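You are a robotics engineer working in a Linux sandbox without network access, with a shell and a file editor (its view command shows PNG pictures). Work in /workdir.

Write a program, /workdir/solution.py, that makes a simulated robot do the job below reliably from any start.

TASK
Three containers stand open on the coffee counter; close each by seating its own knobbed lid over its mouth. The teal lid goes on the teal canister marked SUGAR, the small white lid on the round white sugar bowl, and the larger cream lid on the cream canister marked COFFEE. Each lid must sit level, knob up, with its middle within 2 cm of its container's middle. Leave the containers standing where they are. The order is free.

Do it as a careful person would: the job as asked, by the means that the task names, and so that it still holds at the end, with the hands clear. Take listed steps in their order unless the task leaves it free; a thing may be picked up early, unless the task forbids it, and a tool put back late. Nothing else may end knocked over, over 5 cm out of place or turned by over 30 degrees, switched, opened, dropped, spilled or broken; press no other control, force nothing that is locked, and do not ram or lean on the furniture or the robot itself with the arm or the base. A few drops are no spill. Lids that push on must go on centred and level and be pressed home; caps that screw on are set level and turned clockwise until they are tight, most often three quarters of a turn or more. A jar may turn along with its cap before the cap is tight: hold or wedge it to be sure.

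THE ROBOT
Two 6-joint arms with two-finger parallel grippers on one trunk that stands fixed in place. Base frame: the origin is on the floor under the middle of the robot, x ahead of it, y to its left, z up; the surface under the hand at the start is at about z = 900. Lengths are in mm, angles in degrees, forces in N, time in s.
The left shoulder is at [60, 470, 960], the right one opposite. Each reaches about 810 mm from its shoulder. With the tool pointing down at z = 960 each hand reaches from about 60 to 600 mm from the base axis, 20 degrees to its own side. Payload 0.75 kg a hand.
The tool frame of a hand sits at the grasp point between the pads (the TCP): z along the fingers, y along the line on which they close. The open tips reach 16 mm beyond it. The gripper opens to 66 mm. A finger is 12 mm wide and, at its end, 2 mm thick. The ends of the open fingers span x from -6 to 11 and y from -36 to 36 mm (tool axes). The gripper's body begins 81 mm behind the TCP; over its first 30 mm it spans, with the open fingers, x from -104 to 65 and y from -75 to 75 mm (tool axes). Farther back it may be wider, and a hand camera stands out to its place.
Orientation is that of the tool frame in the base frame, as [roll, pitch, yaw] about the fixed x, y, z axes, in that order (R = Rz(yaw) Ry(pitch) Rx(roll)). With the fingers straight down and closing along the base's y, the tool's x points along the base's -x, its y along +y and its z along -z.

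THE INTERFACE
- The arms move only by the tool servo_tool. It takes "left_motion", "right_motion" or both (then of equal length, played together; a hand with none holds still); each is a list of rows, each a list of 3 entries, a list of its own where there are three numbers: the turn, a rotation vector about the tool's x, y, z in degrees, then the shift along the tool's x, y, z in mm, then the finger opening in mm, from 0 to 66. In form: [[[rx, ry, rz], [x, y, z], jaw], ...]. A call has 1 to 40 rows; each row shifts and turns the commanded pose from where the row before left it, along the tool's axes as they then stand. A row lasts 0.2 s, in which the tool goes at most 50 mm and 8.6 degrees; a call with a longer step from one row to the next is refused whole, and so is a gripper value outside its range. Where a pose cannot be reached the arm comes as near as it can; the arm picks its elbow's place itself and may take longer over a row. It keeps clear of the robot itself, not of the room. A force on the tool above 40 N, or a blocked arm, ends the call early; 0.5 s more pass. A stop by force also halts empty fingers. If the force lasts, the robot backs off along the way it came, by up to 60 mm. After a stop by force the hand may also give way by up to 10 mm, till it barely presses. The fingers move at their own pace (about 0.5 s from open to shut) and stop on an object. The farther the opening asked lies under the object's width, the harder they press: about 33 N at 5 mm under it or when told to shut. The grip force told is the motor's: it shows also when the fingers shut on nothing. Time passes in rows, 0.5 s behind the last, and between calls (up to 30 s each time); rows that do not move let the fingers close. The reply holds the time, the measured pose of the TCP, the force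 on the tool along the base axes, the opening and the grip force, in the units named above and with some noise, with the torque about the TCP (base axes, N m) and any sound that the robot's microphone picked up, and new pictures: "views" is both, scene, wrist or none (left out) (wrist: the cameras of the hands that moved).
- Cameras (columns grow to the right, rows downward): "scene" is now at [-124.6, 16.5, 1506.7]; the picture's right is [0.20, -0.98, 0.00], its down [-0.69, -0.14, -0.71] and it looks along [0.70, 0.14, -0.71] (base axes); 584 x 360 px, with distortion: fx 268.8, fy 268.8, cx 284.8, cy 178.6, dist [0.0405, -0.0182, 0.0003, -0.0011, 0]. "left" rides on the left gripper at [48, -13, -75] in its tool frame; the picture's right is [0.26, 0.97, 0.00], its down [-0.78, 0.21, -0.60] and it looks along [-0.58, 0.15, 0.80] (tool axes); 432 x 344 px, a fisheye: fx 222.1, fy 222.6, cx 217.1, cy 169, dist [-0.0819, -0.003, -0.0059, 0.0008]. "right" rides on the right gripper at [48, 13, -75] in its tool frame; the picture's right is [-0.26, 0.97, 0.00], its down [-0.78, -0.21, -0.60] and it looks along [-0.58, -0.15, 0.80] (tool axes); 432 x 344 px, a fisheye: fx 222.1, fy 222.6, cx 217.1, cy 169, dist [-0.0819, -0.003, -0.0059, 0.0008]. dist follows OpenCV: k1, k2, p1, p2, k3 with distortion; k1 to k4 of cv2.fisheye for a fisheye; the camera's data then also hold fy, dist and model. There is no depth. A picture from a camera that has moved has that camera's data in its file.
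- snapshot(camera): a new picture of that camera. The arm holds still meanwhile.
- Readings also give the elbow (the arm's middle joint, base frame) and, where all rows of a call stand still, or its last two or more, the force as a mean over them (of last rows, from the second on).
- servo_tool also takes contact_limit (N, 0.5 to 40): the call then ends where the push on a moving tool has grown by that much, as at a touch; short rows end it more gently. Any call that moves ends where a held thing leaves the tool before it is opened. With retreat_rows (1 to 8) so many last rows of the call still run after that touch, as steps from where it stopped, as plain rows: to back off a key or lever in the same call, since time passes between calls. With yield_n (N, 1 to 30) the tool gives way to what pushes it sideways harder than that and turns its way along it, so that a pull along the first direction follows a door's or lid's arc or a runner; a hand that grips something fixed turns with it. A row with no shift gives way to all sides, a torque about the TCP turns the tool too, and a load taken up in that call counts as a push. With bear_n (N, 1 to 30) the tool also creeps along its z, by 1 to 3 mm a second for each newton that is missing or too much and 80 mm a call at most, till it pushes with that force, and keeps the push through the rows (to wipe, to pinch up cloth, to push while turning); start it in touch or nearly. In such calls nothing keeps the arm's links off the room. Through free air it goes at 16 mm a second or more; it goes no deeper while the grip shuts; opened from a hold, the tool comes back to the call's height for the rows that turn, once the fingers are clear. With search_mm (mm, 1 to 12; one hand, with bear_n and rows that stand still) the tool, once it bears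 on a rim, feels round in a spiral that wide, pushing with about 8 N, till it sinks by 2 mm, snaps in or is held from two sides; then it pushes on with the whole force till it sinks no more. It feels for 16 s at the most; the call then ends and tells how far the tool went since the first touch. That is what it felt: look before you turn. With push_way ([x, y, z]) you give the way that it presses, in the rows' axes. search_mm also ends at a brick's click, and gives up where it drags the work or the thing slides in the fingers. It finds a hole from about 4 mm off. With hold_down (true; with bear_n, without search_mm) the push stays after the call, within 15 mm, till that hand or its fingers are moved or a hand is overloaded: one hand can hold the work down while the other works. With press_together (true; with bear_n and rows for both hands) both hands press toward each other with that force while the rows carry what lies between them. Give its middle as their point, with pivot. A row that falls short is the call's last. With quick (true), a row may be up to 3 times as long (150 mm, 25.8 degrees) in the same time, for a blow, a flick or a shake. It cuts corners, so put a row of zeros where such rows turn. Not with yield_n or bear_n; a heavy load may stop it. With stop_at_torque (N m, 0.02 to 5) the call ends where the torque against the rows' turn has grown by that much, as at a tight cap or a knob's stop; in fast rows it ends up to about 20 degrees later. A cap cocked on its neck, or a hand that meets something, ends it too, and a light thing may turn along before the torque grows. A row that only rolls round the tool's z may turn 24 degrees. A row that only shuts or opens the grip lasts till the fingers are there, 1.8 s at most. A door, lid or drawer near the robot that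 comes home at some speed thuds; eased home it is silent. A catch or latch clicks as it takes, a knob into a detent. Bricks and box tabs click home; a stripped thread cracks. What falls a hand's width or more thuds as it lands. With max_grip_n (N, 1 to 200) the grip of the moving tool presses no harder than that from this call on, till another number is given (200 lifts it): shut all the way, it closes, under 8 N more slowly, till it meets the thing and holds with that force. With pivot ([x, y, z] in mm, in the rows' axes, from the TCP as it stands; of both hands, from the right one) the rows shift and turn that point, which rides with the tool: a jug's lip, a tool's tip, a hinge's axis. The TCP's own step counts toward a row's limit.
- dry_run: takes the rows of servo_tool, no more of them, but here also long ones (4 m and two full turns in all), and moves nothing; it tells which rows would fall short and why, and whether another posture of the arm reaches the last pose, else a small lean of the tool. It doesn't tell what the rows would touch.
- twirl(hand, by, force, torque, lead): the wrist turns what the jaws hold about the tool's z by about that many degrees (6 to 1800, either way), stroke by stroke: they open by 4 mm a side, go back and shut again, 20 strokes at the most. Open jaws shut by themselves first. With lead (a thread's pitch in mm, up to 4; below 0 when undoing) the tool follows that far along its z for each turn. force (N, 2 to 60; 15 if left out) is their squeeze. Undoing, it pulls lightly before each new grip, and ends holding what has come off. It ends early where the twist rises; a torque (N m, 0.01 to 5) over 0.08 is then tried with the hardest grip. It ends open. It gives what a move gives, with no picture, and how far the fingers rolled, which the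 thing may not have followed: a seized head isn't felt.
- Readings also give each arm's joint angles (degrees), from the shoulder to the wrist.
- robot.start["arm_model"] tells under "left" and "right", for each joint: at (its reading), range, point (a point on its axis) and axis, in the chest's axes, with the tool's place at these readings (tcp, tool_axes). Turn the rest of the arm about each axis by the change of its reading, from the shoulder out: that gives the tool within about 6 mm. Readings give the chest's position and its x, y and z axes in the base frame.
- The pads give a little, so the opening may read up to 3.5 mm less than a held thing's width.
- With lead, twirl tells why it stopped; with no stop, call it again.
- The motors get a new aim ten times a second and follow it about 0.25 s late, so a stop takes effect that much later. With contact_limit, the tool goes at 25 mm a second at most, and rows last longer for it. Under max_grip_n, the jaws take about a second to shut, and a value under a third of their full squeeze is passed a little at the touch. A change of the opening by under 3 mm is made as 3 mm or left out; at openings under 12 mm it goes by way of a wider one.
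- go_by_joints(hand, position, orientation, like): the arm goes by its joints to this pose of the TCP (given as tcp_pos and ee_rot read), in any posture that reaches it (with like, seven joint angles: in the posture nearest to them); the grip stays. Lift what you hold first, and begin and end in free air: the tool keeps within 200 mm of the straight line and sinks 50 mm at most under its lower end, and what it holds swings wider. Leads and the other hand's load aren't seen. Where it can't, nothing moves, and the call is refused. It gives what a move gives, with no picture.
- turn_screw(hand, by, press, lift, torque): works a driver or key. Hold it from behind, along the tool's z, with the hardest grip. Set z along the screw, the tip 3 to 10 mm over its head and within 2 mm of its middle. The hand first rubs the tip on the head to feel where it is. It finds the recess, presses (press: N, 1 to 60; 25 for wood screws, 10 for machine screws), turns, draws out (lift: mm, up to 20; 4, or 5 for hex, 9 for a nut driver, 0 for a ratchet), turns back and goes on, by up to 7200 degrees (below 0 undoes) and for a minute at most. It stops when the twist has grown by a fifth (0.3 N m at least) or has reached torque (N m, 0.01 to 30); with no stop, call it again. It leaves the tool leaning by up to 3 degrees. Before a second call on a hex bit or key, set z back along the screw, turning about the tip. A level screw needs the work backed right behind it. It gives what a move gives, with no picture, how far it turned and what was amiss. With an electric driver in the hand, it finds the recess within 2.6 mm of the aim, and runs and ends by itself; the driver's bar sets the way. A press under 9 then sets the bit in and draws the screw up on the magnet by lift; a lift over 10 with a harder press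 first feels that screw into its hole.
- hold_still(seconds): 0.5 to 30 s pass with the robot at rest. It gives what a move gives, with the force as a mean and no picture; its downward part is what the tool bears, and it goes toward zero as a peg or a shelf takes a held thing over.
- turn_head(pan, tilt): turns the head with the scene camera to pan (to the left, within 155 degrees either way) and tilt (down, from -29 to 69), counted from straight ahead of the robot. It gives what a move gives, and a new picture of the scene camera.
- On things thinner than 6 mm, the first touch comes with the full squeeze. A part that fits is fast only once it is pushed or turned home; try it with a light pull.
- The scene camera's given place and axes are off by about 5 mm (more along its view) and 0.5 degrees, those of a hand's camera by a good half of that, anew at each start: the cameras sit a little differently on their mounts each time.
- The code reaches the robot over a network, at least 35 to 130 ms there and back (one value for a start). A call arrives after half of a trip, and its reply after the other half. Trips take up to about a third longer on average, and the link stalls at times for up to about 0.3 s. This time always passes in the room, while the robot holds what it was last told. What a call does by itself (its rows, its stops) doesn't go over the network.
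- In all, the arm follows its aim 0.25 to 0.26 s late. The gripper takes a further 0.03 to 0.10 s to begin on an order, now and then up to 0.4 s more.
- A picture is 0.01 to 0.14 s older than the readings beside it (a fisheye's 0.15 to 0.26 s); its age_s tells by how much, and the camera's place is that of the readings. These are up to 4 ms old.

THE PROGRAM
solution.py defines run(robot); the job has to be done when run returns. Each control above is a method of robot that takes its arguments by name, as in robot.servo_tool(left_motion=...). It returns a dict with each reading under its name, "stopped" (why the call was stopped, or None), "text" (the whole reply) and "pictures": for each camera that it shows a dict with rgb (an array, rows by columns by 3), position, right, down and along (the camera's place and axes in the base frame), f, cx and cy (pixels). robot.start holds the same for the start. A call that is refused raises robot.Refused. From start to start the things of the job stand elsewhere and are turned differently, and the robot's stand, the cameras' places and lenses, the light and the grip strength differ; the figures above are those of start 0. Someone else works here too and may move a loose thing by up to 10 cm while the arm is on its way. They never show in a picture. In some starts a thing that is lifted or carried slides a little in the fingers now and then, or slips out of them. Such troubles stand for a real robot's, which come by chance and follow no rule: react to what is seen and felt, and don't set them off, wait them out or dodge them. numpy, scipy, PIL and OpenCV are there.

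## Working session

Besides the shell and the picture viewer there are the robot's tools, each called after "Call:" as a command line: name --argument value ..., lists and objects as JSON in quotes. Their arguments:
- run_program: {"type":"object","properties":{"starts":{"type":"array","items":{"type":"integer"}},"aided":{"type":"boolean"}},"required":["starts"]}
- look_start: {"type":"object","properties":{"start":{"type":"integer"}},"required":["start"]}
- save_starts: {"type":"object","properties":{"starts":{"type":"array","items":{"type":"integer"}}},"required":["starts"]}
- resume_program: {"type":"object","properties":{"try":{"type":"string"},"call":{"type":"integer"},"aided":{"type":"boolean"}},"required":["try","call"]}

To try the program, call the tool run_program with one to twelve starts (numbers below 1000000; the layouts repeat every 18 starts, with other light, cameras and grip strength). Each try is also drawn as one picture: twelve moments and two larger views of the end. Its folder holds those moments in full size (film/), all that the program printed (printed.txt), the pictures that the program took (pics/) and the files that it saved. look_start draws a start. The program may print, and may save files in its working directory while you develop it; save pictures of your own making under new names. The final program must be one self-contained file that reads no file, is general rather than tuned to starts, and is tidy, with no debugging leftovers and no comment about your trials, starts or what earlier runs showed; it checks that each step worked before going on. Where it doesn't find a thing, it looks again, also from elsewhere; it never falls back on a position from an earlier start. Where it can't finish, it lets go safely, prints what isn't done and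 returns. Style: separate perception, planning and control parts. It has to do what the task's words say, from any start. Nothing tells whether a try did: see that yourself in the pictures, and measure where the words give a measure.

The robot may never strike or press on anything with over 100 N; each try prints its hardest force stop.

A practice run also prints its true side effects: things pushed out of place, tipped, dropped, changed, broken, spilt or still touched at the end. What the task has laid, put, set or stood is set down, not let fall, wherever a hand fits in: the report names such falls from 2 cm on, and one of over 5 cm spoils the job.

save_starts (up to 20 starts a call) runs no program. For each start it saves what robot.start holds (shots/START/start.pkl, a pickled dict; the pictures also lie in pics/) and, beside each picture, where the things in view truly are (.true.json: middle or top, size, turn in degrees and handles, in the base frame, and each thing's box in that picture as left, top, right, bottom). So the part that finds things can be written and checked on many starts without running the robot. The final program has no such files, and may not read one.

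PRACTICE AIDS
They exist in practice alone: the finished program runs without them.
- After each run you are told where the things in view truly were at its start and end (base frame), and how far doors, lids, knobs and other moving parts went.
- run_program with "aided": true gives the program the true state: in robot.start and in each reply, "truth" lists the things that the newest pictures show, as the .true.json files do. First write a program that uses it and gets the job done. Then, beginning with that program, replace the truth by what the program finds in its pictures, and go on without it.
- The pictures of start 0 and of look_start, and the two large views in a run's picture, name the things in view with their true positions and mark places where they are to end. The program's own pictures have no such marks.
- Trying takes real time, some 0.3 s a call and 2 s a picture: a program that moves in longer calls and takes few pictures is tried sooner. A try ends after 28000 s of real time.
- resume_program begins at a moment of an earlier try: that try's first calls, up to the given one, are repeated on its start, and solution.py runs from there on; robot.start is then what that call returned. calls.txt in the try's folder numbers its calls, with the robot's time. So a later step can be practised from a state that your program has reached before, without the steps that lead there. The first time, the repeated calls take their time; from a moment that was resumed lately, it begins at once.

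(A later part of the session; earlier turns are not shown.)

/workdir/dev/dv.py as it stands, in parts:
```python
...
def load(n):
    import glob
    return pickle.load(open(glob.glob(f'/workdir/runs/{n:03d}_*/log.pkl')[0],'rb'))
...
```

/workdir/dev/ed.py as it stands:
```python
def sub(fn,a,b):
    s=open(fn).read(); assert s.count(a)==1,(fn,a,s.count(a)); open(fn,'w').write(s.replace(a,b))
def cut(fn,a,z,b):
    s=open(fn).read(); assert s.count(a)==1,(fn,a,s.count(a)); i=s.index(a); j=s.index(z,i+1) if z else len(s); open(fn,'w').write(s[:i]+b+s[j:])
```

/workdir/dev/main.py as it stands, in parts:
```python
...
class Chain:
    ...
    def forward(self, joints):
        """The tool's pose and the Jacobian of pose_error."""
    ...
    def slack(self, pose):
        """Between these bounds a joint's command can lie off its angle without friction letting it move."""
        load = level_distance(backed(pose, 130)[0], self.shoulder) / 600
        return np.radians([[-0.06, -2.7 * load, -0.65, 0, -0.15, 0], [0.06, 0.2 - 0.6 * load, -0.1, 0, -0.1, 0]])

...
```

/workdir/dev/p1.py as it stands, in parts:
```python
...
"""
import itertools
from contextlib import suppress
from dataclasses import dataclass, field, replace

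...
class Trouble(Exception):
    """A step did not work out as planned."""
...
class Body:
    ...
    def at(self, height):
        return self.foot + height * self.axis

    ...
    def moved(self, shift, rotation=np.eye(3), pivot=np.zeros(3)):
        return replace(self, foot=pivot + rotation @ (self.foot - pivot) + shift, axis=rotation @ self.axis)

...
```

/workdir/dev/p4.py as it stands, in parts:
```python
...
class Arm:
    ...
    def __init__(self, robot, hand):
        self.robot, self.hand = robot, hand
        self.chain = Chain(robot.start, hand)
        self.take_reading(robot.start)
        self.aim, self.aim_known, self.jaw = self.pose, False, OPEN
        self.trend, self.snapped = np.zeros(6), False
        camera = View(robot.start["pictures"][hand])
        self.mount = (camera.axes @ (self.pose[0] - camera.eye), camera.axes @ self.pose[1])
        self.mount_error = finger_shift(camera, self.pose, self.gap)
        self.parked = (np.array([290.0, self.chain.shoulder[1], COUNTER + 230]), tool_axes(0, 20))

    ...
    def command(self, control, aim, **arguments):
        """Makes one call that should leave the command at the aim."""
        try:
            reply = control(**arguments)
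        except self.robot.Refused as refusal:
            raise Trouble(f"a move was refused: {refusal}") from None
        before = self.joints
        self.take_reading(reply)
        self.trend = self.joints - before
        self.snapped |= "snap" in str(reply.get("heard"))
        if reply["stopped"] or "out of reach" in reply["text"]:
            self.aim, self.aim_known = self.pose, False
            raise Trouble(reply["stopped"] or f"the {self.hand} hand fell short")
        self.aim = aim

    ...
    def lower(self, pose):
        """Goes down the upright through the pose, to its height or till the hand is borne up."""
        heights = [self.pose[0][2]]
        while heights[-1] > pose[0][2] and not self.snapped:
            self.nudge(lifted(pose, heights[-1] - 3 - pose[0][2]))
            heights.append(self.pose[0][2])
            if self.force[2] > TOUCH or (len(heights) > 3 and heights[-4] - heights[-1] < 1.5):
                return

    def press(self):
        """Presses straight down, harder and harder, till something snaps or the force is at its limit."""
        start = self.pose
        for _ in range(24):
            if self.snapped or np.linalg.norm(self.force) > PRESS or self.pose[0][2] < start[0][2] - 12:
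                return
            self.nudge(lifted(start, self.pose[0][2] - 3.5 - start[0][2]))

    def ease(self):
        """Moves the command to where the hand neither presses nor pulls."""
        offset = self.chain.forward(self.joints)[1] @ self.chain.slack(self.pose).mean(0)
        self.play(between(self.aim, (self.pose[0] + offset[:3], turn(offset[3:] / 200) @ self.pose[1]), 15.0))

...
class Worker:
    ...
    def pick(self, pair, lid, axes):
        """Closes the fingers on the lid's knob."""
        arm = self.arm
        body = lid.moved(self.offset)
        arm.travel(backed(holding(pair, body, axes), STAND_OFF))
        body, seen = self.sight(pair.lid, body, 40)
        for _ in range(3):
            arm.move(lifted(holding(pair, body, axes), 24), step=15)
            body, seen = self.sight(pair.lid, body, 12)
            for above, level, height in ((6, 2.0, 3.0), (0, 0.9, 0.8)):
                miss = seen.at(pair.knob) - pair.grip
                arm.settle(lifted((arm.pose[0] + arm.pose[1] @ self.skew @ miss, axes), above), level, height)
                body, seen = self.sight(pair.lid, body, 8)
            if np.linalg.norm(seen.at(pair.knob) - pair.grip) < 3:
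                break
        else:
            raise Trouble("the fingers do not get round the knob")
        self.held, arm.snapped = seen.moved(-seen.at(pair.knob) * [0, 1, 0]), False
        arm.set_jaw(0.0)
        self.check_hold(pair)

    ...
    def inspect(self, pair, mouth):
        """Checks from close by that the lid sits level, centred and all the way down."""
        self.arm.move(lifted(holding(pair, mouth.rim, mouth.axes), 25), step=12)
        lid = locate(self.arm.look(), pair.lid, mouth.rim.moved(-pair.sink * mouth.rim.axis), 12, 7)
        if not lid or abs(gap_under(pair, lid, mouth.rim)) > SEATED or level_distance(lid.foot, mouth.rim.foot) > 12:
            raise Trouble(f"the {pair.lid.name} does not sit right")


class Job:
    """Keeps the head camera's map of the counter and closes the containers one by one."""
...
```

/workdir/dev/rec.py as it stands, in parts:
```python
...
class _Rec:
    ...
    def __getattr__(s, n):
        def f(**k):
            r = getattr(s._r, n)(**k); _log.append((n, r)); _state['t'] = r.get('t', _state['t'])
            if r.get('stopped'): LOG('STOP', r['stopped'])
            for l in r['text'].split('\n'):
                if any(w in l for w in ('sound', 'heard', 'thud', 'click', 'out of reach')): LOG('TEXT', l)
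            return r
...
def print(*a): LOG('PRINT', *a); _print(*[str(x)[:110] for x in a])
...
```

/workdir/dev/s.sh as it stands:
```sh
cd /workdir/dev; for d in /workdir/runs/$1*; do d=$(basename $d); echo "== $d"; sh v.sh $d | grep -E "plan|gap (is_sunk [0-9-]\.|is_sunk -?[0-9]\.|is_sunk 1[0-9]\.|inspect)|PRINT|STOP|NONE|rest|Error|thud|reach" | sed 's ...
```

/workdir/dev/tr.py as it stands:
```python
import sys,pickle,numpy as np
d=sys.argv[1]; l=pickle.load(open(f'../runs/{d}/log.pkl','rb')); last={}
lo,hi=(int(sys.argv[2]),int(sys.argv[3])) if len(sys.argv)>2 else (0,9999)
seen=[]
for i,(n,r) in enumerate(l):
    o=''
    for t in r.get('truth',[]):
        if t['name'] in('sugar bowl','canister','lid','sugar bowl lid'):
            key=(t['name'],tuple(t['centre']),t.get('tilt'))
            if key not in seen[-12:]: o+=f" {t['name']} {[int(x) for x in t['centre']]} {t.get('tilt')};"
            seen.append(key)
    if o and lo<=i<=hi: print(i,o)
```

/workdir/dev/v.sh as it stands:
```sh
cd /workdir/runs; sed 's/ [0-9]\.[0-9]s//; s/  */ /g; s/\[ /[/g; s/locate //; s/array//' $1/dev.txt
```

```bash
cd /workdir/dev && cat > sn.py <<'E'
import pickle,glob,sys,numpy as np
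np.set_printoptions(precision=1,suppress=True,linewidth=200)
for a in sys.argv[1:]:
    d,i0,i1=a.split(':'); i0=int(i0); i1=int(i1)
    d='/workdir/runs/'+d; L=pickle.load(open(d+'/log.pkl','rb')); A={i:(h,a) for i,h,a in pickle.load(open(d+'/aims.pkl','rb'))}
    h=A[i0][0]; print(d)
    for j in range(i0,i1):
        q=L[j][1]
        T=[t for t in q.get('truth',[]) if t['name'] in('lid','canister') and np.linalg.norm(np.array(t['centre'][:2])-A[i0][1][0][:2])<50]
        print('  ',j,L[j][0][:5],q.get(h+'_tcp_pos'),q.get(h+'_force'),q.get(h+'_finger_gap'),q.get('heard'),[(t['centre'],t['tilt'],t.get('foot_top_z')) for t in T if t['name']=='lid'],[t['centre'] for t in T if t['name']!='lid'])
E
python3 sn.py 011_start6:605:613 011_start6:532:537 011_start6:577:581
```

```text
/workdir/runs/011_start6
   605 servo [412.6, -162.5, 1021.8] [0.5, 1.8, 11.4] 19.4 None [([411.0, -160.0, 999.0], 3, [975.0, 1024.0])] [[411.0, -159.0, 945.0]]
   606 servo [413.7, -162.0, 1020.4] [3.7, 6.1, 14.6] 19.4 snap [([411.0, -160.0, 998.0], 1, [975.0, 1021.0])] [[411.0, -160.0, 945.0]]
   607 servo [414.3, -161.2, 1021.7] [-10.7, -7.7, -4.3] 19.4 pop [([412.0, -160.0, 999.0], 1, [976.0, 1023.0])] [[412.0, -159.0, 945.0]]
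   608 servo [414.4, -161.1, 1021.9] [2.2, 1.0, 2.9] 29.4 None [([412.0, -160.0, 999.0], 0, [977.0, 1021.0])] [[412.0, -159.0, 945.0]]
   609 servo [416.0, -159.0, 1042.4] [-0.1, 0.3, -8.4] 29.4 None [([412.0, -160.0, 999.0], 0, [977.0, 1021.0])] [[412.0, -159.0, 945.0]]
   610 servo [294.1, -470.1, 1128.4] [4.7, -0.5, 1.7] 65.9 None [([412.0, -160.0, 999.0], 0, [977.0, 1021.0])] [[412.0, -159.0, 945.0]]
   611 turn_ [294.1, -470.1, 1128.4] [5.4, -0.2, 2.8] 65.9 None [([412.0, -160.0, 999.0], 0, [977.0, 1021.0])] [[412.0, -159.0, 945.0]]
   612 servo [372.7, -201.4, 1119.8] [-8.3, -8.7, -7.5] 65.9 None [([412.0, -160.0, 999.0], 0, [977.0, 1021.0])] [[412.0, -159.0, 945.0]]
/workdir/runs/011_start6
   532 servo [411.9, -163.7, 1019.9] [2.9, 2.8, 7.6] 20.0 None [([411.0, -161.0, 997.0], 0, [975.0, 1019.0])] [[411.0, -162.0, 945.0]]
   533 snaps None None None None [([411.0, -161.0, 997.0], 0, [975.0, 1019.0])] [[411.0, -162.0, 945.0]]
   534 servo [414.6, -162.0, 1082.5] [0.0, -0.7, -9.9] 20.0 pop [([413.0, -160.0, 1060.0], 0, [1037.0, 1082.0])] [[412.0, -161.0, 945.0]]
   535 snaps None None None None [([413.0, -160.0, 1060.0], 0, [1037.0, 1082.0])] [[412.0, -161.0, 945.0]]
   536 servo [414.5, -161.8, 1083.9] [0.8, -0.6, -8.8] 20.0 None [([413.0, -159.0, 1061.0], 0, [1039.0, 1084.0])] [[412.0, -161.0, 945.0]]
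/workdir/runs/011_start6
   577 servo [413.4, -162.4, 1020.7] [3.9, 2.5, 7.2] 19.7 None [([412.0, -161.0, 998.0], 0, [976.0, 1020.0])] [[412.0, -161.0, 945.0]]
   578 snaps None None None None [([412.0, -161.0, 998.0], 0, [976.0, 1020.0])] [[412.0, -161.0, 945.0]]
   579 servo [416.0, -160.0, 1081.9] [0.9, -0.1, -9.8] 19.7 pop [([414.0, -158.0, 1059.0], 1, [1036.0, 1082.0])] [[413.0, -159.0, 945.0]]
   580 snaps None None None None [([414.0, -158.0, 1059.0], 1, [1036.0, 1082.0])] [[413.0, -159.0, 945.0]]
```

```bash
cd /workdir/dev && python3 - <<'E'
from ed import *
sub('p1.py','import itertools\n','import itertools\nimport re\n')
sub('p4.py','''        self.trend, self.snapped = np.zeros(6), False
''','''        self.trend, self.last_sound = np.zeros(6), None
''')
sub('p4.py','''        self.snapped |= "snap" in str(reply.get("heard"))
''','''        self.last_sound = [self.last_sound, *re.findall("snap|pop", str(reply.get("heard")))][-1]
''')
sub('p4.py','''and not self.snapped:''','''and self.last_sound != "snap":''')
sub('p4.py','''            if self.snapped or np''','''            if self.last_sound == "snap" or np''')
sub('p4.py','''self.held, arm.snapped = seen.moved(-seen.at(pair.knob) * [0, 1, 0]), False''','''self.held, arm.last_sound = seen.moved(-seen.at(pair.knob) * [0, 1, 0]), None''')
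sub('p4.py','''        """Moves the command to where the hand neither presses nor pulls."""
        offset = self.chain.forward(self.joints)[1] @ self.chain.slack(self.pose).mean(0)
''','''        """Moves the command to where the hand presses only lightly but surely does not pull."""
        offset = self.chain.forward(self.joints)[1] @ ([0.1, 0.9] @ self.chain.slack(self.pose))
''')
sub('p4.py','''            raise Trouble(f"the {pair.lid.name} does not sit right")
''','''            raise Trouble(f"the {pair.lid.name} does not sit right")
        if self.arm.last_sound == "pop":
            raise Trouble(f"the {pair.lid.name} has come loose again")
''')
sub('rec.py',"""('sound', 'heard', 'thud', 'click', 'out of reach')""","""('sound', 'heard', 'thud', 'click', 'out of reach', 'slid')""")
sub('s.sh','thud|reach','thud|reach|pop|snap')
E
sh build.sh; python3 -c "import main"; grep -n snapped main.py
```

```text
(no output)
```

Call:
run_program --starts '[12,13,8,17,19,22]' --aided true

```text
start 12: the program ran to its end; ended at 222 s after 137 calls; force stops 0; side effects: none; picture: runs/013_start12/film.png
truly, at the start (base frame, mm): lid middle [370.0, 150.0, 922.0], turned -90.0 degrees; canister middle [460.0, 60.0, 945.0], turned -90.0 degrees; sugar bowl lid middle [323.0, -167.0, 918.0], turned 14.0 degrees; sugar bowl middle [531.0, -88.0, 932.0], turned -114.0 degrees; lid middle [370.0, -350.0, 922.0], turned -90.0 degrees; canister middle [523.0, -252.0, 945.0], turned -8.0 degrees; blue latte cup middle [576.0, 334.0, 932.0], turned 110.0 degrees; grind button middle [696.0, 374.0, 1168.0], slid to -0.0 (shut 0.0, open 2.0); power button middle [702.0, 374.0, 1192.0], slid to -0.0 (shut 0.0, open 2.0); dose dial middle [693.0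, 331.0, 1176.0], turned to 60.0 degrees (shut 0.0, open 60.0); milk jug middle [565.0, 187.0, 955.0], turned -118.0 degrees; program button middle [699.0, 286.0, 1180.0], slid to -0.0 (shut 0.0, open 2.0)
truly, at the end (base frame, mm): lid middle [462.0, 60.0, 998.0], turned -90.0 degrees; canister middle [462.0, 60.0, 945.0], turned -90.0 degrees; sugar bowl lid middle [533.0, -87.0, 976.0], turned 4.0 degrees; sugar bowl middle [532.0, -87.0, 932.0], turned -113.0 degrees; lid middle [523.0, -251.0, 998.0], turned -86.0 degrees; canister middle [523.0, -251.0, 945.0], turned -8.0 degrees; blue latte cup middle [576.0, 334.0, 932.0], turned 110.0 degrees; bar cloth middle [618.0, -403.0, 901.0], its own corners [[539.0, -318.0, 901.0], [534.0, -477.0, 901.0], [693.0, -484.0, 903.0], [698.0, -325.0, 901.0]], 100% lying open; grind button middle [696.0, 374.0, 1168.0], slid to -0.0 (shut 0.0, open 2.0); power button middle [702.0, 374.0, 1192.0], slid to -0.0 (shut 0.0, open 2.0); dose dial middle [693.0, 331.0, 1176.0], turned to 60.0 degrees (shut 0.0, open 60.0); milk jug middle [565.0, 187.0, 955.0], turned -118.0 degrees
truly, parts that move: grind button slides from 0 (shut) to 2 (open) mm: -0 at the start, -0 to -0 on the way, -0 at the end; power button slides from 0 (shut) to 2 (open) mm: -0 at the start, -0 to -0 on the way, -0 at the end; dose dial turns from 0 (shut) to 60 (open) degrees: 60 at the start, 60 to 60 on the way, 60 at the end; program button slides from 0 (shut) to 2 (open) mm: -0 at the start, -0 to -0 on the way, -0 at the end; steam wand turns from 0 (shut) to 45 (open) degrees: -0 at the start, -0 to -0 on the way, -0 at the end; two-cup button slides from 0 (shut) to 2 (open) mm: -0 at the start, -0 to -0 on the way, -0 at the end; steam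 dial turns from 0 (shut) to 60 (open) degrees: 0 at the start, 0 to 0 on the way, 0 at the end; one-cup button slides from 0 (shut) to 2 (open) mm: -0 at the start, -0 to -0 on the way, -0 at the end

start 13: the program ran to its end; ended at 219 s after 137 calls; force stops 0; side effects: none; picture: runs/013_start13/film.png
truly, at the start (base frame, mm): lid middle [370.0, 150.0, 922.0], turned -90.0 degrees; canister middle [460.0, 60.0, 945.0], turned -90.0 degrees; sugar bowl lid middle [334.0, -52.0, 918.0], turned -128.0 degrees; sugar bowl middle [543.0, -92.0, 932.0], turned 37.0 degrees; lid middle [370.0, -350.0, 922.0], turned -90.0 degrees; canister middle [500.0, -231.0, 945.0], turned 64.0 degrees; milk jug middle [565.0, 186.0, 955.0], turned -118.0 degrees; blue latte cup middle [576.0, 334.0, 932.0], turned 110.0 degrees; bar cloth middle [618.0, -403.0, 901.0], its own corners [[539.0, -318.0, 901.0], [534.0, -477.0, 901.0], [693.0, -484.0, 903.0], [698.0, -325.0, 901.0]], 100% lying open; steam wand middle [707.0, 203.0, 1097.0], turned to -0.0 degrees (shut 0.0, open 45.0); two-cup button middle [699.0, 224.0, 1180.0], slid to -0.0 (shut 0.0, open 2.0); top coffee cabinet drawer middle [505.0, 250.0, 771.0], slid to 0.0 (shut 0.0, open 475.0)
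truly, at the end (base frame, mm): lid middle [460.0, 59.0, 998.0], turned -89.0 degrees; canister middle [460.0, 59.0, 945.0], turned -90.0 degrees; sugar bowl lid middle [544.0, -91.0, 976.0], turned -146.0 degrees; sugar bowl middle [544.0, -92.0, 932.0], turned 37.0 degrees; lid middle [501.0, -232.0, 998.0], turned -83.0 degrees; canister middle [501.0, -232.0, 945.0], turned 64.0 degrees; blue latte cup middle [576.0, 334.0, 932.0], turned 110.0 degrees; bar cloth middle [618.0, -403.0, 901.0], its own corners [[539.0, -318.0, 901.0], [534.0, -477.0, 901.0], [693.0, -484.0, 903.0], [698.0, -325.0, 901.0]], 100% lying open; grind button middle [696.0, 374.0, 1168.0], slid to -0.0 (shut 0.0, open 2.0); power button middle [702.0, 374.0, 1192.0], slid to -0.0 (shut 0.0, open 2.0); dose dial middle [693.0, 331.0, 1176.0], turned to 60.0 degrees (shut 0.0, open 60.0); milk jug middle [565.0, 186.0, 955.0], turned -118.0 degrees; tumbler middle [685.0, 560.0, 946.0], turned -90.0 degrees
truly, parts that move: steam wand turns from 0 (shut) to 45 (open) degrees: -0 at the start, -0 to -0 on the way, -0 at the end; two-cup button slides from 0 (shut) to 2 (open) mm: -0 at the start, -0 to -0 on the way, -0 at the end; top coffee cabinet drawer slides from 0 (shut) to 475 (open) mm: 0 at the start, 0 to 0 on the way, 0 at the end; grind button slides from 0 (shut) to 2 (open) mm: -0 at the start, -0 to -0 on the way, -0 at the end; power button slides from 0 (shut) to 2 (open) mm: -0 at the start, -0 to -0 on the way, -0 at the end; dose dial turns from 0 (shut) to 60 (open) degrees: 60 at the start, 60 to 60 on the way, 60 at the end; steam dial turns from 0 (shut) to 60 (open) degrees: 0 at the start, 0 to 0 on the way, 0 at the end; one-cup button slides from 0 (shut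) to 2 (open) mm: -0 at the start, -0 to -0 on the way, -0 at the end

start 8: the program ran to its end; ended at 417 s after 233 calls; force stops 0; side effects: none; picture: runs/013_start8/film.png
truly, at the start (base frame, mm): lid middle [420.0, 300.0, 922.0], turned -90.0 degrees; canister middle [466.0, 135.0, 945.0], turned -172.0 degrees; sugar bowl lid middle [433.0, 12.0, 918.0], turned -22.0 degrees; sugar bowl middle [624.0, 117.0, 932.0], turned -78.0 degrees; lid middle [420.0, -200.0, 922.0], turned -90.0 degrees; canister middle [593.0, -12.0, 945.0], turned 14.0 degrees
truly, at the end (base frame, mm): lid middle [468.0, 136.0, 998.0], turned -104.0 degrees; canister middle [468.0, 136.0, 945.0], turned -172.0 degrees; sugar bowl lid middle [624.0, 117.0, 976.0], turned -60.0 degrees; sugar bowl middle [624.0, 117.0, 932.0], turned -79.0 degrees; lid middle [594.0, -12.0, 998.0], turned -97.0 degrees; canister middle [594.0, -12.0, 945.0], turned 16.0 degrees; blue latte cup middle [626.0, 484.0, 932.0], turned 110.0 degrees; milk jug middle [615.0, 337.0, 955.0], turned -118.0 degrees; top coffee cabinet drawer middle [555.0, 400.0, 771.0], slid to 0.0 (shut 0.0, open 475.0)
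truly, parts that move: steam wand turns from 0 (shut) to 45 (open) degrees: -0 at the start, -0 to -0 on the way, -0 at the end; two-cup button slides from 0 (shut) to 2 (open) mm: -0 at the start, -0 to -0 on the way, -0 at the end; steam dial turns from 0 (shut) to 60 (open) degrees: 0 at the start, 0 to 0 on the way, 0 at the end; one-cup button slides from 0 (shut) to 2 (open) mm: -0 at the start, -0 to -0 on the way, -0 at the end; program button slides from 0 (shut) to 2 (open) mm: -0 at the start, -0 to -0 on the way, -0 at the end; dose dial turns from 0 (shut) to 60 (open) degrees: 60 at the start, 60 to 60 on the way, 60 at the end; top coffee cabinet drawer slides from 0 (shut) to 475 (open) mm: 0 at the start, 0 to 0 on the way, 0 at the end; steam wand joint turns from 0 (shut) to 50 (open) degrees: -0 at the start, -0 to -0 on the way, -0 at the end
sugar bowl: stopped in row 10 (left hand): the held thing left the tool; the commanded pose is now the measure
sugar bowl: stopped in row 8 (left hand): the held thing left the tool; the commanded pose is now the measured
COFFEE canister: the cream lid has come loose again

start 17: the program ran to its end; ended at 238 s after 142 calls; force stops 0; side effects: none; picture: runs/013_start17/film.png
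truly, at the start (base frame, mm): lid middle [320.0, 200.0, 922.0], turned -90.0 degrees; canister middle [440.0, 69.0, 945.0], turned 169.0 degrees; sugar bowl lid middle [259.0, -50.0, 918.0], turned 149.0 degrees; sugar bowl middle [558.0, -29.0, 932.0], turned 94.0 degrees; lid middle [320.0, -300.0, 922.0], turned -90.0 degrees; canister middle [407.0, -119.0, 945.0], turned 118.0 degrees; milk jug middle [515.0, 237.0, 955.0], turned -118.0 degrees; steam wand middle [657.0, 254.0, 1097.0], turned to -0.0 degrees (shut 0.0, open 45.0); blue latte cup middle [526.0, 384.0, 932.0], turned 110.0 degrees; two-cup button middle [649.0, 274.0, 1180.0], slid to -0.0 (shut 0.0, open 2.0); one-cup button middle [649.0, 305.0, 1180.0], slid to -0.0 (shut 0.0, open 2.0); top coffee cabinet drawer middle [455.0, 300.0, 771.0], slid to 0.0 (shut 0.0, open 475.0); bar cloth middle [568.0, -353.0, 901.0], its own corners [[489.0, -268.0, 901.0], [484.0, -427.0, 901.0], [643.0, -434.0, 903.0], [648.0, -275.0, 901.0]], 100% lying open; program button middle [649.0, 336.0, 1180.0], slid to -0.0 (shut 0.0, open 2.0)
truly, at the end (base frame, mm): lid middle [440.0, 68.0, 998.0], turned -91.0 degrees; canister middle [440.0, 68.0, 945.0], turned 169.0 degrees; sugar bowl lid middle [559.0, -28.0, 976.0], turned 144.0 degrees; sugar bowl middle [559.0, -28.0, 932.0], turned 94.0 degrees; lid middle [410.0, -122.0, 998.0], turned -79.0 degrees; canister middle [410.0, -122.0, 945.0], turned 118.0 degrees; blue latte cup middle [526.0, 384.0, 932.0], turned 110.0 degrees; grind button middle [646.0, 424.0, 1168.0], slid to -0.0 (shut 0.0, open 2.0); dose dial middle [643.0, 381.0, 1176.0], turned to 60.0 degrees (shut 0.0, open 60.0); milk jug middle [515.0, 237.0, 955.0], turned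 -118.0 degrees; power button middle [652.0, 424.0, 1192.0], slid to -0.0 (shut 0.0, open 2.0); bar cloth middle [568.0, -353.0, 901.0], its own corners [[489.0, -268.0, 901.0], [484.0, -427.0, 901.0], [643.0, -434.0, 903.0], [648.0, -275.0, 901.0]], 100% lying open; program button middle [649.0, 336.0, 1180.0], slid to -0.0 (shut 0.0, open 2.0); one-cup button middle [649.0, 305.0, 1180.0], slid to -0.0 (shut 0.0, open 2.0); portafilter middle [635.0, 336.0, 1104.0], turned -104.0 degrees; two-cup button middle [649.0, 274.0, 1180.0], slid to -0.0 (shut 0.0, open 2.0)
truly, parts that move: steam wand turns from 0 (shut) to 45 (open) degrees: -0 at the start, -0 to -0 on the way, -0 at the end; two-cup button slides from 0 (shut) to 2 (open) mm: -0 at the start, -0 to -0 on the way, -0 at the end; one-cup button slides from 0 (shut) to 2 (open) mm: -0 at the start, -0 to -0 on the way, -0 at the end; top coffee cabinet drawer slides from 0 (shut) to 475 (open) mm: 0 at the start, 0 to 0 on the way, 0 at the end; program button slides from 0 (shut) to 2 (open) mm: -0 at the start, -0 to -0 on the way, -0 at the end; grind button slides from 0 (shut) to 2 (open) mm: -0 at the start, -0 to -0 on the way, -0 at the end; dose dial turns from 0 (shut) to 60 (open) degrees: 60 at the start, 60 to 60 on the way, 60 at the end; power button slides from 0 (shut) to 2 (open) mm: -0 at the start, -0 to -0 on the way, -0 at the end

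start 19: the program ran to its end; ended at 231 s after 144 calls; force stops 0; side effects: none; picture: runs/013_start19/film.png
truly, at the start (base frame, mm): lid middle [370.0, 250.0, 922.0], turned -90.0 degrees; canister middle [564.0, 130.0, 945.0], turned 5.0 degrees; sugar bowl lid middle [334.0, 51.0, 918.0], turned 53.0 degrees; sugar bowl middle [465.0, -14.0, 932.0], turned -147.0 degrees; lid middle [370.0, -250.0, 922.0], turned -90.0 degrees; canister middle [502.0, -152.0, 945.0], turned 174.0 degrees; milk jug middle [565.0, 286.0, 955.0], turned -118.0 degrees
truly, at the end (base frame, mm): lid middle [567.0, 131.0, 998.0], turned -90.0 degrees; canister middle [567.0, 131.0, 945.0], turned 5.0 degrees; sugar bowl lid middle [466.0, -15.0, 976.0], turned 57.0 degrees; sugar bowl middle [465.0, -14.0, 932.0], turned -147.0 degrees; lid middle [502.0, -150.0, 998.0], turned -89.0 degrees; canister middle [502.0, -150.0, 945.0], turned 174.0 degrees; blue latte cup middle [576.0, 434.0, 932.0], turned 110.0 degrees; milk jug middle [565.0, 286.0, 955.0], turned -118.0 degrees; dose dial middle [693.0, 431.0, 1176.0], turned to 60.0 degrees (shut 0.0, open 60.0); grind button middle [696.0, 474.0, 1168.0], slid to -0.0 (shut 0.0, open 2.0); power button middle [702.0, 474.0, 1192.0], slid to -0.0 (shut 0.0, open 2.0); program button middle [699.0, 386.0, 1180.0], slid to -0.0 (shut 0.0, open 2.0); one-cup button middle [699.0, 355.0, 1180.0], slid to -0.0 (shut 0.0, open 2.0); bar cloth middle [618.0, -303.0, 901.0], its own corners [[539.0, -218.0, 901.0], [534.0, -377.0, 901.0], [693.0, -384.0, 903.0], [698.0, -225.0, 901.0]], 100% lying open; two-cup button middle [699.0, 324.0, 1180.0], slid to -0.0 (shut 0.0, open 2.0); top coffee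 cabinet drawer middle [505.0, 350.0, 771.0], slid to 0.0 (shut 0.0, open 475.0)
truly, parts that move: dose dial turns from 0 (shut) to 60 (open) degrees: 60 at the start, 60 to 60 on the way, 60 at the end; grind button slides from 0 (shut) to 2 (open) mm: -0 at the start, -0 to -0 on the way, -0 at the end; power button slides from 0 (shut) to 2 (open) mm: -0 at the start, -0 to -0 on the way, -0 at the end; program button slides from 0 (shut) to 2 (open) mm: -0 at the start, -0 to -0 on the way, -0 at the end; one-cup button slides from 0 (shut) to 2 (open) mm: -0 at the start, -0 to -0 on the way, -0 at the end; two-cup button slides from 0 (shut) to 2 (open) mm: -0 at the start, -0 to -0 on the way, -0 at the end; top coffee cabinet drawer slides from 0 (shut) to 475 (open) mm: 0 at the start, 0 to 0 on the way, 0 at the end; steam wand turns from 0 (shut) to 45 (open) degrees: -0 at the start, -0 to -0 on the way, -0 at the end

start 22: the program ran to its end; ended at 224 s after 141 calls; force stops 0; side effects: none; picture: runs/013_start22/film.png
truly, at the start (base frame, mm): lid middle [320.0, 200.0, 922.0], turned -90.0 degrees; canister middle [410.0, 110.0, 945.0], turned -90.0 degrees; sugar bowl lid middle [259.0, -48.0, 918.0], turned -93.0 degrees; sugar bowl middle [486.0, -41.0, 932.0], turned -36.0 degrees; lid middle [320.0, -300.0, 922.0], turned -90.0 degrees; canister middle [407.0, -171.0, 945.0], turned -97.0 degrees; milk jug middle [515.0, 237.0, 955.0], turned -118.0 degrees; bar cloth middle [568.0, -353.0, 901.0], its own corners [[489.0, -268.0, 901.0], [484.0, -427.0, 901.0], [643.0, -434.0, 903.0], [648.0, -275.0, 901.0]], 100% lying open; steam wand middle [657.0, 254.0, 1097.0], turned to -0.0 degrees (shut 0.0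, open 45.0); two-cup button middle [649.0, 274.0, 1180.0], slid to -0.0 (shut 0.0, open 2.0); blue latte cup middle [526.0, 384.0, 932.0], turned 110.0 degrees; one-cup button middle [649.0, 305.0, 1180.0], slid to -0.0 (shut 0.0, open 2.0); top coffee cabinet drawer middle [455.0, 300.0, 771.0], slid to 0.0 (shut 0.0, open 475.0)
truly, at the end (base frame, mm): lid middle [412.0, 110.0, 997.0], turned -90.0 degrees; canister middle [412.0, 111.0, 945.0], turned -90.0 degrees; sugar bowl lid middle [487.0, -39.0, 976.0], turned -114.0 degrees; sugar bowl middle [487.0, -40.0, 932.0], turned -35.0 degrees; lid middle [408.0, -169.0, 998.0], turned -81.0 degrees; canister middle [408.0, -169.0, 945.0], turned -97.0 degrees; blue latte cup middle [526.0, 384.0, 932.0], turned 110.0 degrees; grind button middle [646.0, 424.0, 1168.0], slid to -0.0 (shut 0.0, open 2.0); dose dial middle [643.0, 381.0, 1176.0], turned to 60.0 degrees (shut 0.0, open 60.0); milk jug middle [515.0, 237.0, 955.0], turned -118.0 degrees; power button middle [652.0, 424.0, 1192.0], slid to -0.0 (shut 0.0, open 2.0); bar cloth middle [568.0, -353.0, 901.0], its own corners [[489.0, -268.0, 901.0], [484.0, -427.0, 901.0], [643.0, -434.0, 903.0], [648.0, -275.0, 901.0]], 100% lying open; program button middle [649.0, 336.0, 1180.0], slid to -0.0 (shut 0.0, open 2.0); one-cup button middle [649.0, 305.0, 1180.0], slid to -0.0 (shut 0.0, open 2.0); portafilter middle [635.0, 336.0, 1104.0], turned -104.0 degrees; two-cup button middle [649.0, 274.0, 1180.0], slid to -0.0 (shut 0.0, open 2.0)
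truly, parts that move: steam wand turns from 0 (shut) to 45 (open) degrees: -0 at the start, -0 to -0 on the way, -0 at the end; two-cup button slides from 0 (shut) to 2 (open) mm: -0 at the start, -0 to -0 on the way, -0 at the end; one-cup button slides from 0 (shut) to 2 (open) mm: -0 at the start, -0 to -0 on the way, -0 at the end; top coffee cabinet drawer slides from 0 (shut) to 475 (open) mm: 0 at the start, 0 to 0 on the way, 0 at the end; grind button slides from 0 (shut) to 2 (open) mm: -0 at the start, -0 to -0 on the way, -0 at the end; dose dial turns from 0 (shut) to 60 (open) degrees: 60 at the start, 60 to 60 on the way, 60 at the end; power button slides from 0 (shut) to 2 (open) mm: -0 at the start, -0 to -0 on the way, -0 at the end; program button slides from 0 (shut) to 2 (open) mm: -0 at the start, -0 to -0 on the way, -0 at the end
```

```bash
cd /workdir/dev && sh s.sh 013 | sed 's/TEXT heard: //g' | cut -c1-330; python3 tr.py 013_start8 15 75 | cut -c1-100 | tr '\n' ' '
```

```text
== 013_start12
 5 plan white lid ('right', 30, 0.1, [0, 0]) t 9.40| 42 sunk 2.00 0.38 [0.6 0.6 1.7]| 47 insp 0.89 0.78 [1.5 1.4 0.3]
  plan cream lid ('right', 30, 0.0, [0, 0]) t 81.50| 85 snap| 86 sunk 0.39 0.52 [1.3 0.1 -0.1]| 91 insp -0.13 0.78 [1. 0.7 -0.8]
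  plan teal lid ('left', 30, 0.0, [0, 0]) t 151.00|129 snap|130 sunk -0.33 0.08 [0.9 -1.8 -0.5]|135 insp -0.90 0.47 [1.9 1.3 -1.3]|
== 013_start13
 5 plan white lid ('right', 30, 0.9, [0, 0]) t 12.30| 41 sunk 2.26 1.49 [0.7 0.5 1.2]| 46 insp 0.91 1.07 [2.7 0.6 0.2]
  plan cream lid ('right', 30, 0.0, [0, 0]) t 82.10| 85 snap| 86 sunk 1.07 0.47 [0.4 -0. 0.7]| 91 insp 0.86 0.84 [2.4 -1.4 0.2]
  plan teal lid ('left', 30, 0.0, [0, 0]) t 150.40|129 snap|130 sunk -0.32 0.13 [0.8 0.4 -0.5]|135 insp -0.69 0.68 [-1.8 -3.6 -0.9]|
== 013_start17
 5 plan white lid ('right', 42, 3.0, [-15, 0]) t 12.40| 41 sunk 1.02 0.56 [0.5 0.5 0.6]| 46 insp 0.49 0.47 [-0.3 -0.4 0.2]
  plan cream lid ('right', 30, 0.0, [0, 0]) t 87.60| 87 snap| 88 sunk 0.98 1.16 [1.7 0.9 -0.1]| 93 insp 0.01 0.77 [3.4 -3.5 -0.5]
  plan teal lid ('left', 30, 0.0, [0, 0]) t 162.50|134 snap|135 sunk 0.31 0.47 [0.9 -0.6 -0.1]|140 insp -0.26 0.18 [1. -0.9 -0.4]|
== 013_start19
 5 plan white lid ('left', 36, 0.5, [0, 0]) t 12.50| 44 sunk -0.14 0.96 [-0.3 -1.1 -0.9]| 49 insp -0.74 0.53 [3. 0.9 -0.9]
  plan cream lid ('right', 30, 0.0, [0, 0]) t 85.00| 92 snap| 93 sunk 0.57 0.96 [1.5 1.6 -0.3]| 98 insp 0.13 0.91 [1.4 1.8 -0.7]
  plan teal lid ('left', 36, 0.4, [0, 0]) t 159.70|136 snap|137 sunk 0.30 0.68 [1. -1.7 -0.4]|142 insp -0.38 0.67 [4.7 2.9 -0.6]|
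== 013_start22
 5 plan white lid ('right', 30, 0.9, [0, 0]) t 12.30| 41 sunk 1.93 1.05 [1.4 1. 1.2]| 46 insp 1.00 1.63 [0.1 2.9 -0.1]
  plan cream lid ('right', 30, 0.0, [0, 0]) t 82.70| 87 snap| 88 sunk 1.46 1.02 [2.8 1.5 0.5]| 93 insp 1.17 0.13 [0.1 2.9 1.1]
  plan teal lid ('left', 30, 0.0, [0, 0]) t 154.00|133 snap|134 sunk -0.62 0.39 [0.3 -2. -1.1]|139 insp -1.48 0.13 [3. 1.2 -1.4]|
== 013_start8
 5 plan white lid ('left', 48, 6.6, [45, -15]) t 12.70| 25 STOP stopped in row 10 (left hand): the held thing left the tool; the commanded pose is now the measured o| 28 PRINT sugar bowl: stopped in row 10 (left hand): the held thing left the tool; the commanded pose is now t
  plan white lid ('right', 36, 0.7, [-15, -15]) t 61.70
  plan white lid ('left', 42, 4.5, [-15, -15]) t 70.00
  plan white lid ('left', 60, 12.2, [45, -15]) t 82.40| 55 STOP stopped in row 8 (left hand): the held thing left the tool; the commanded pose is now the measured on| 58 PRINT sugar bowl: stopped in row 8 (left hand): the held thing left the tool; the commanded pose is now th
  plan white lid ('right', 36, 0.5, [-15, -15]) t 125.20
  plan white lid ('left', 42, 4.5, [-15, -15]) t 133.60
  plan white lid ('left', 48, 9.1, [45, -15]) t 146.20|103 sunk -0.02 1.01 [-0.1 -0.8 -0.8]|108 insp -0.50 0.29 [1.4 2. -0.5]
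  plan cream lid ('right', 60, 4.1, [15, 0]) t 213.60|149 snap|150 sunk 4.87 3.03 [0.9 1.5 2.2]|152 pop|155 insp 1.32 1.10 [-0.7 0.9 0.4]|155 PRINT COFFEE canister: the cream lid has come loose again
  plan cream lid ('right', 54, 3.8, [0, 0]) t 296.40|179 sunk 2.09 0.82 [2.1 0.2 1.3]|180 snap|185 insp 0.24 1.18 [0.6 0.5 -0.8]
  plan teal lid ('left', 30, 0.0, [0, 0]) t 347.10|225 snap|226 sunk 0.95 0.84 [0.7 -1.4 0.2]|231 insp -0.07 0.42 [4.2 1.5 -0.1]|
25  sugar bowl lid [485, 8, 918] 0; 55  sugar bowl lid [486, 5, 918] 0; 
```

```bash
cd /workdir/dev && sh v.sh 013_start8 | grep -vE "settle|found|mount" | awk '$1>=12 && $1<=60 || $1>=136 && $1<=156' | cut -c1-170; python3 sn.py 013_start8:146:156; python3 - <<'E'
import pickle
L=pickle.load(open('/workdir/runs/013_start8/log.pkl','rb'))
print(L[25][1]['text'][:900])
E
```

```text
 12 sugar bowl [628.7 115.4 899.1] d [0.4 1. -0.2] ax [-4.2 -3.5] 0.77 true [624.0, 117.0, 932.0] 0
 14 white lid [487.8 -12.9 909.4] d [56.5 -28.8 10.1] ax [-2.3 -1.7] 0.86 true [485.0, 7.0, 918.0] 0
 16 white lid [485.7 -2.9 906.1] d [-1. 10.9 0.4] ax [-3. -2.4] 0.86 true [485.0, 7.0, 918.0] 0
 18 white lid [483.6 -4.1 905.4] d [-1.3 -0.6 -0.3] ax [-2.8 -2.3] 0.82 true [485.0, 7.0, 918.0] 0
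 22 white lid [482.6 -4.7 904.8] d [-0.5 -0.3 -0.7] ax [-2.6 -2.1] 0.77 true [485.0, 7.0, 918.0] 0
 24 white lid [482.4 -4.7 905.3] d [-0.1 0.7 0.6] ax [-2. -2.2] 0.78 true [485.0, 7.0, 918.0] 0 | knob [2.2 0.6 8.8] gap 18.6
 24 gap is_sunk -32.91 2.59 [-142. -116.5 -52.5]
 25 STOP stopped in row 10 (left hand): the held thing left the tool; the commanded pose is now the measured one
 28 PRINT sugar bowl: stopped in row 10 (left hand): the held thing left the tool; the commanded pose is now the measured one
 31 plan white lid ('right', 36, 0.7, [-15, -15]) t 61.70
 33 white lid [491.1 -2. 890.5] d [6.6 -11.5 -9.5] ax [2.4 0.8] 0.89 true [485.0, 8.0, 918.0] 0
 33 plan white lid ('left', 42, 4.5, [-15, -15]) t 70.00
 36 sugar bowl [634.9 119.7 898.5] d [3. 11.5 -3.7] ax [-4.5 -2.8] 0.82 true [624.0, 117.0, 932.0] 0
 36 plan white lid ('left', 60, 12.2, [45, -15]) t 82.40
 38 sugar bowl [627.2 118.5 896.8] d [-2.8 9.5 -5.4] ax [-3.5 -4.3] 0.90 true [624.0, 117.0, 932.0] 0
 40 sugar bowl [627.4 116.7 898.9] d [1.9 0.2 1.1] ax [-3.8 -4.3] 0.81 true [624.0, 117.0, 932.0] 0
 42 sugar bowl [626.8 115.6 898.6] d [0.3 -0. -0.4] ax [-4. -4.1] 0.73 true [624.0, 117.0, 932.0] 0
 44 white lid [483.8 -11.1 908.3] d [4. -20.4 10.3] ax [-2.1 -2.5] 0.85 true [485.0, 8.0, 918.0] 0
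 46 white lid [482.6 -4.7 906.8] d [-0.8 7. 0.5] ax [-2.6 -2.7] 0.81 true [485.0, 8.0, 918.0] 0
 49 white lid [480.9 -6.2 906.2] d [-1. -0.8 -0.1] ax [-2.1 -2.5] 0.79 true [485.0, 8.0, 918.0] 0
 52 white lid [480.5 -6.5 906. ] d [-0.2 -0. -0.2] ax [-2.1 -2.6] 0.76 true [485.0, 8.0, 918.0] 0
 54 white lid [480.6 -6.1 905.6] d [0.3 0.9 -0. ] ax [-1.7 -3. ] 0.80 true [485.0, 8.0, 918.0] 0 | knob [2.6 0.7 8.9] gap 18.4
 54 gap is_sunk -31.36 2.54 [-142.1 -117.5 -51.7]
 55 STOP stopped in row 8 (left hand): the held thing left the tool; the commanded pose is now the measured one
 58 PRINT sugar bowl: stopped in row 8 (left hand): the held thing left the tool; the commanded pose is now the measured one
137 cream lid [599.9 -16. 1003.5] d [-1. 0.8 0.5] ax [3.4 -1.1] 0.80 true [594.0, -15.0, 1032.0] 2 | knob [3.8 -0.5 8. ] gap 19.7
138 moved False 34 [-0.6 0.1 0. ] 0.84
139 cream lid [600. -16. 1003.5] d [0.1 -0. 0. ] ax [3.4 -1.1] 0.82 true [594.0, -15.0, 1032.0] 2 | knob [3.8 -0.7 8. ] gap 19.7
142 cream lid [598. -15.2 988.5] d [-0.4 0. 0.1] ax [3. 0.9] 0.78 true [592.0, -12.0, 1016.0] 2 | knob [3.8 -0.5 7.8] gap 19.7
143 lower [-0.9 2.3 -1.9] [-5. -1.2 33. ] [13. 12. 0.] 1030.10
144 lower [2.4 -1.6 1.8] [-4.5 -2.7 31.2] [24. 20. 6.] 1028.90
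145 lower [1.1 -2.5 2.8] [-5.5 -0.1 28.3] [11. 8. -1.] 1028.70
146 lower [0.2 -1.2 -7.2] [-3.3 3.2 9. ] [-11. -11. 0.] 1018.50
147 lower [0.9 1.2 4.2] [-4.2 2.1 4.8] [5. 3. 8.] 1019.70
148 lower [0.5 1.1 1.3] [-2.3 -3.4 1.9] [0. 3. 5.] 1018.00
149 TEXT heard: snap
149 lower [0.4 -0.3 2. ] [-2.8 -2.7 -0.1] [5. 4. 6.] 1017.00
150 cream lid [598.3 -13.2 971.6] d [-0.3 2.3 0.8] ax [3. -2.7] 0.80 true [593.0, -12.0, 1000.0] 3 | knob [3.3 -0.5 7.3] gap 19.6
150 gap is_sunk 4.87 3.03 [0.9 1.5 2.2]
152 TEXT heard: pop
155 cream lid [596.7 -13.8 969.9] d [-0.7 0.9 0.4] ax [1.6 -0.4] 0.85 true [592.0, -12.0, 999.0] 0
155 gap inspect 1.32 1.10 [-0.7 0.9 0.4]
155 PRINT COFFEE canister: the cream lid has come loose again
/workdir/runs/013_start8
   146 servo [596.0, -18.0, 1018.5] [-11.0, -10.7, 0.4] 19.4 None [([592.0, -12.0, 1001.0], 4, [974.0, 1028.0])] [[592.0, -11.0, 945.0]]
   147 servo [596.7, -15.6, 1019.7] [5.2, 2.8, 7.6] 19.4 None [([593.0, -9.0, 1002.0], 5, [975.0, 1029.0])] [[592.0, -9.0, 945.0]]
   148 servo [596.3, -15.7, 1018.0] [0.5, 2.6, 4.9] 19.5 None [([592.0, -10.0, 1001.0], 4, [974.0, 1028.0])] [[592.0, -9.0, 945.0]]
   149 servo [596.2, -17.1, 1017.0] [5.1, 4.2, 6.3] 19.6 snap [([592.0, -12.0, 1000.0], 3, [974.0, 1025.0])] [[592.0, -10.0, 946.0]]
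   150 snaps None None None None [([593.0, -12.0, 1000.0], 3, [974.0, 1025.0])] [[592.0, -10.0, 946.0]]
   151 servo [596.1, -17.0, 1016.8] [-17.2, -13.8, -2.6] 19.6 None [([592.0, -12.0, 999.0], 3, [974.0, 1025.0])] [[592.0, -10.0, 946.0]]
   152 servo [596.3, -17.3, 1016.7] [-3.3, -4.4, -2.4] 29.6 pop [([592.0, -12.0, 999.0], 0, [977.0, 1021.0])] [[592.0, -11.0, 945.0]]
   153 servo [598.0, -17.4, 1039.3] [-4.1, -3.6, -9.2] 29.6 None [([592.0, -12.0, 999.0], 0, [977.0, 1021.0])] [[592.0, -11.0, 945.0]]
   154 servo [596.7, -17.4, 1051.7] [23.8, 20.3, 4.2] 65.6 None [([592.0, -12.0, 999.0], 0, [977.0, 1021.0])] [[592.0, -11.0, 945.0]]
   155 snaps None None None None [([592.0, -12.0, 999.0], 0, [977.0, 1021.0])] [[592.0, -11.0, 945.0]]
t: 49.9
left_tcp_pos: [477.2, -7.0, 1047.6]
left_ee_rot: [177.9, 49.9, 173.1]
left_force: [8.1, -14.7, 7.4]
left_torque: [0.13, 0.25, 0.18]
left_finger_gap: 0.0
left_grip_force: 21.9
left_joint angles: [60.4, 39.6, 0.0, 46.1, -43.4, 68.1, 61.6]
left_elbow: [177.1, 263.8, 1153.1]
right_tcp_pos: [289.5, -470.5, 1129.6]
right_ee_rot: [179.9, 20.1, 179.9]
right_force: [-0.4, 0.4, -1.1]
right_torque: [0.03, -0.21, 0.02]
right_finger_gap: 66.0
right_grip_force: 0.1
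right_joint angles: [-0.2, -36.0, 0.0, 110.6, 0.1, 85.3, -0.2]
right_elbow: [-67.9, -468.9, 1238.0]
left joints allow a turn about the tool's z of: [230.0, -110.0]
chest position: [-0.1, -0.1, 960.1]
chest axes: [[1.0, 0.0, 0.0], [0.0, 1.0, 0.0], [0.0, 0.0, 1.0]]
head pan, tilt: [0.1, 45.9]
stopped in row 10 (left hand): the held thing left the tool; the commanded pose is now the measured one
```

```bash
cd /workdir/dev && grep "STOP" /workdir/runs/*/dev.txt | cut -c15-140; python3 - <<'E'
import pickle,glob,numpy as np
L=pickle.load(open('/workdir/runs/013_start8/log.pkl','rb'))
for j in (22,23,24,25,26,52,53,54,55,56):
    q=L[j][1]; print(j,q.get('t'),q.get('left_tcp_pos'),q.get('left_finger_gap'),q.get('left_grip_force'),q.get('heard'),[(t['centre'],t['yaw'],t['tilt']) for t in q['truth'] if t['name']=='sugar bowl lid'])
E
sed -n '25,27p;55,57p' /workdir/runs/013_start8/calls.txt | cut -c1-600
```

```text
007_start8/dev.txt: 87 STOP stopped in row 6 (left hand): the held thing left the tool; the commanded pose is now the measured
007_start8/dev.txt:223 STOP stopped in row 7 (left hand): the held thing left the tool; the commanded pose is now the measured
011_start5/dev.txt:115 STOP stopped in row 7 (left hand): the held thing left the tool; the commanded pose is now the measured
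011_start6/dev.txt:120 STOP stopped in row 17 (left hand): the force on the tool passed its limit at 51 N (the readings are fr
013_start8/dev.txt: 25 STOP stopped in row 10 (left hand): the held thing left the tool; the commanded pose is now the measure
013_start8/dev.txt: 55 STOP stopped in row 8 (left hand): the held thing left the tool; the commanded pose is now the measured
22 None None None None None [([485.0, 7.0, 918.0], -22.0, 0)]
23 46.6 [476.3, -6.0, 944.3] 18.6 27.9 None [([485.0, 7.0, 918.0], -22.0, 0)]
24 None None None None None [([485.0, 7.0, 918.0], -22.0, 0)]
25 49.9 [477.2, -7.0, 1047.6] 0.0 21.9 None [([485.0, 8.0, 918.0], -14.0, 0)]
26 50.6 [477.4, -6.8, 1047.7] 0.0 21.4 None [([485.0, 8.0, 918.0], -14.0, 0)]
52 None None None None None [([485.0, 8.0, 918.0], -14.0, 0)]
53 110.2 [473.3, -8.1, 943.8] 18.4 27.7 None [([485.0, 8.0, 918.0], -14.0, 0)]
54 None None None None None [([485.0, 8.0, 918.0], -14.0, 0)]
55 113.5 [473.5, -8.8, 1030.6] 0.0 22.3 None [([486.0, 5.0, 918.0], -14.0, 0)]
56 114.2 [473.6, -8.7, 1030.9] 0.0 22.2 None [([486.0, 5.0, 918.0], -14.0, 0)]
25 49.9 s servo_tool
26 50.6 s servo_tool
27 51.8 s servo_tool
55 113.5 s servo_tool
56 114.2 s servo_tool
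57 115.2 s servo_tool
```

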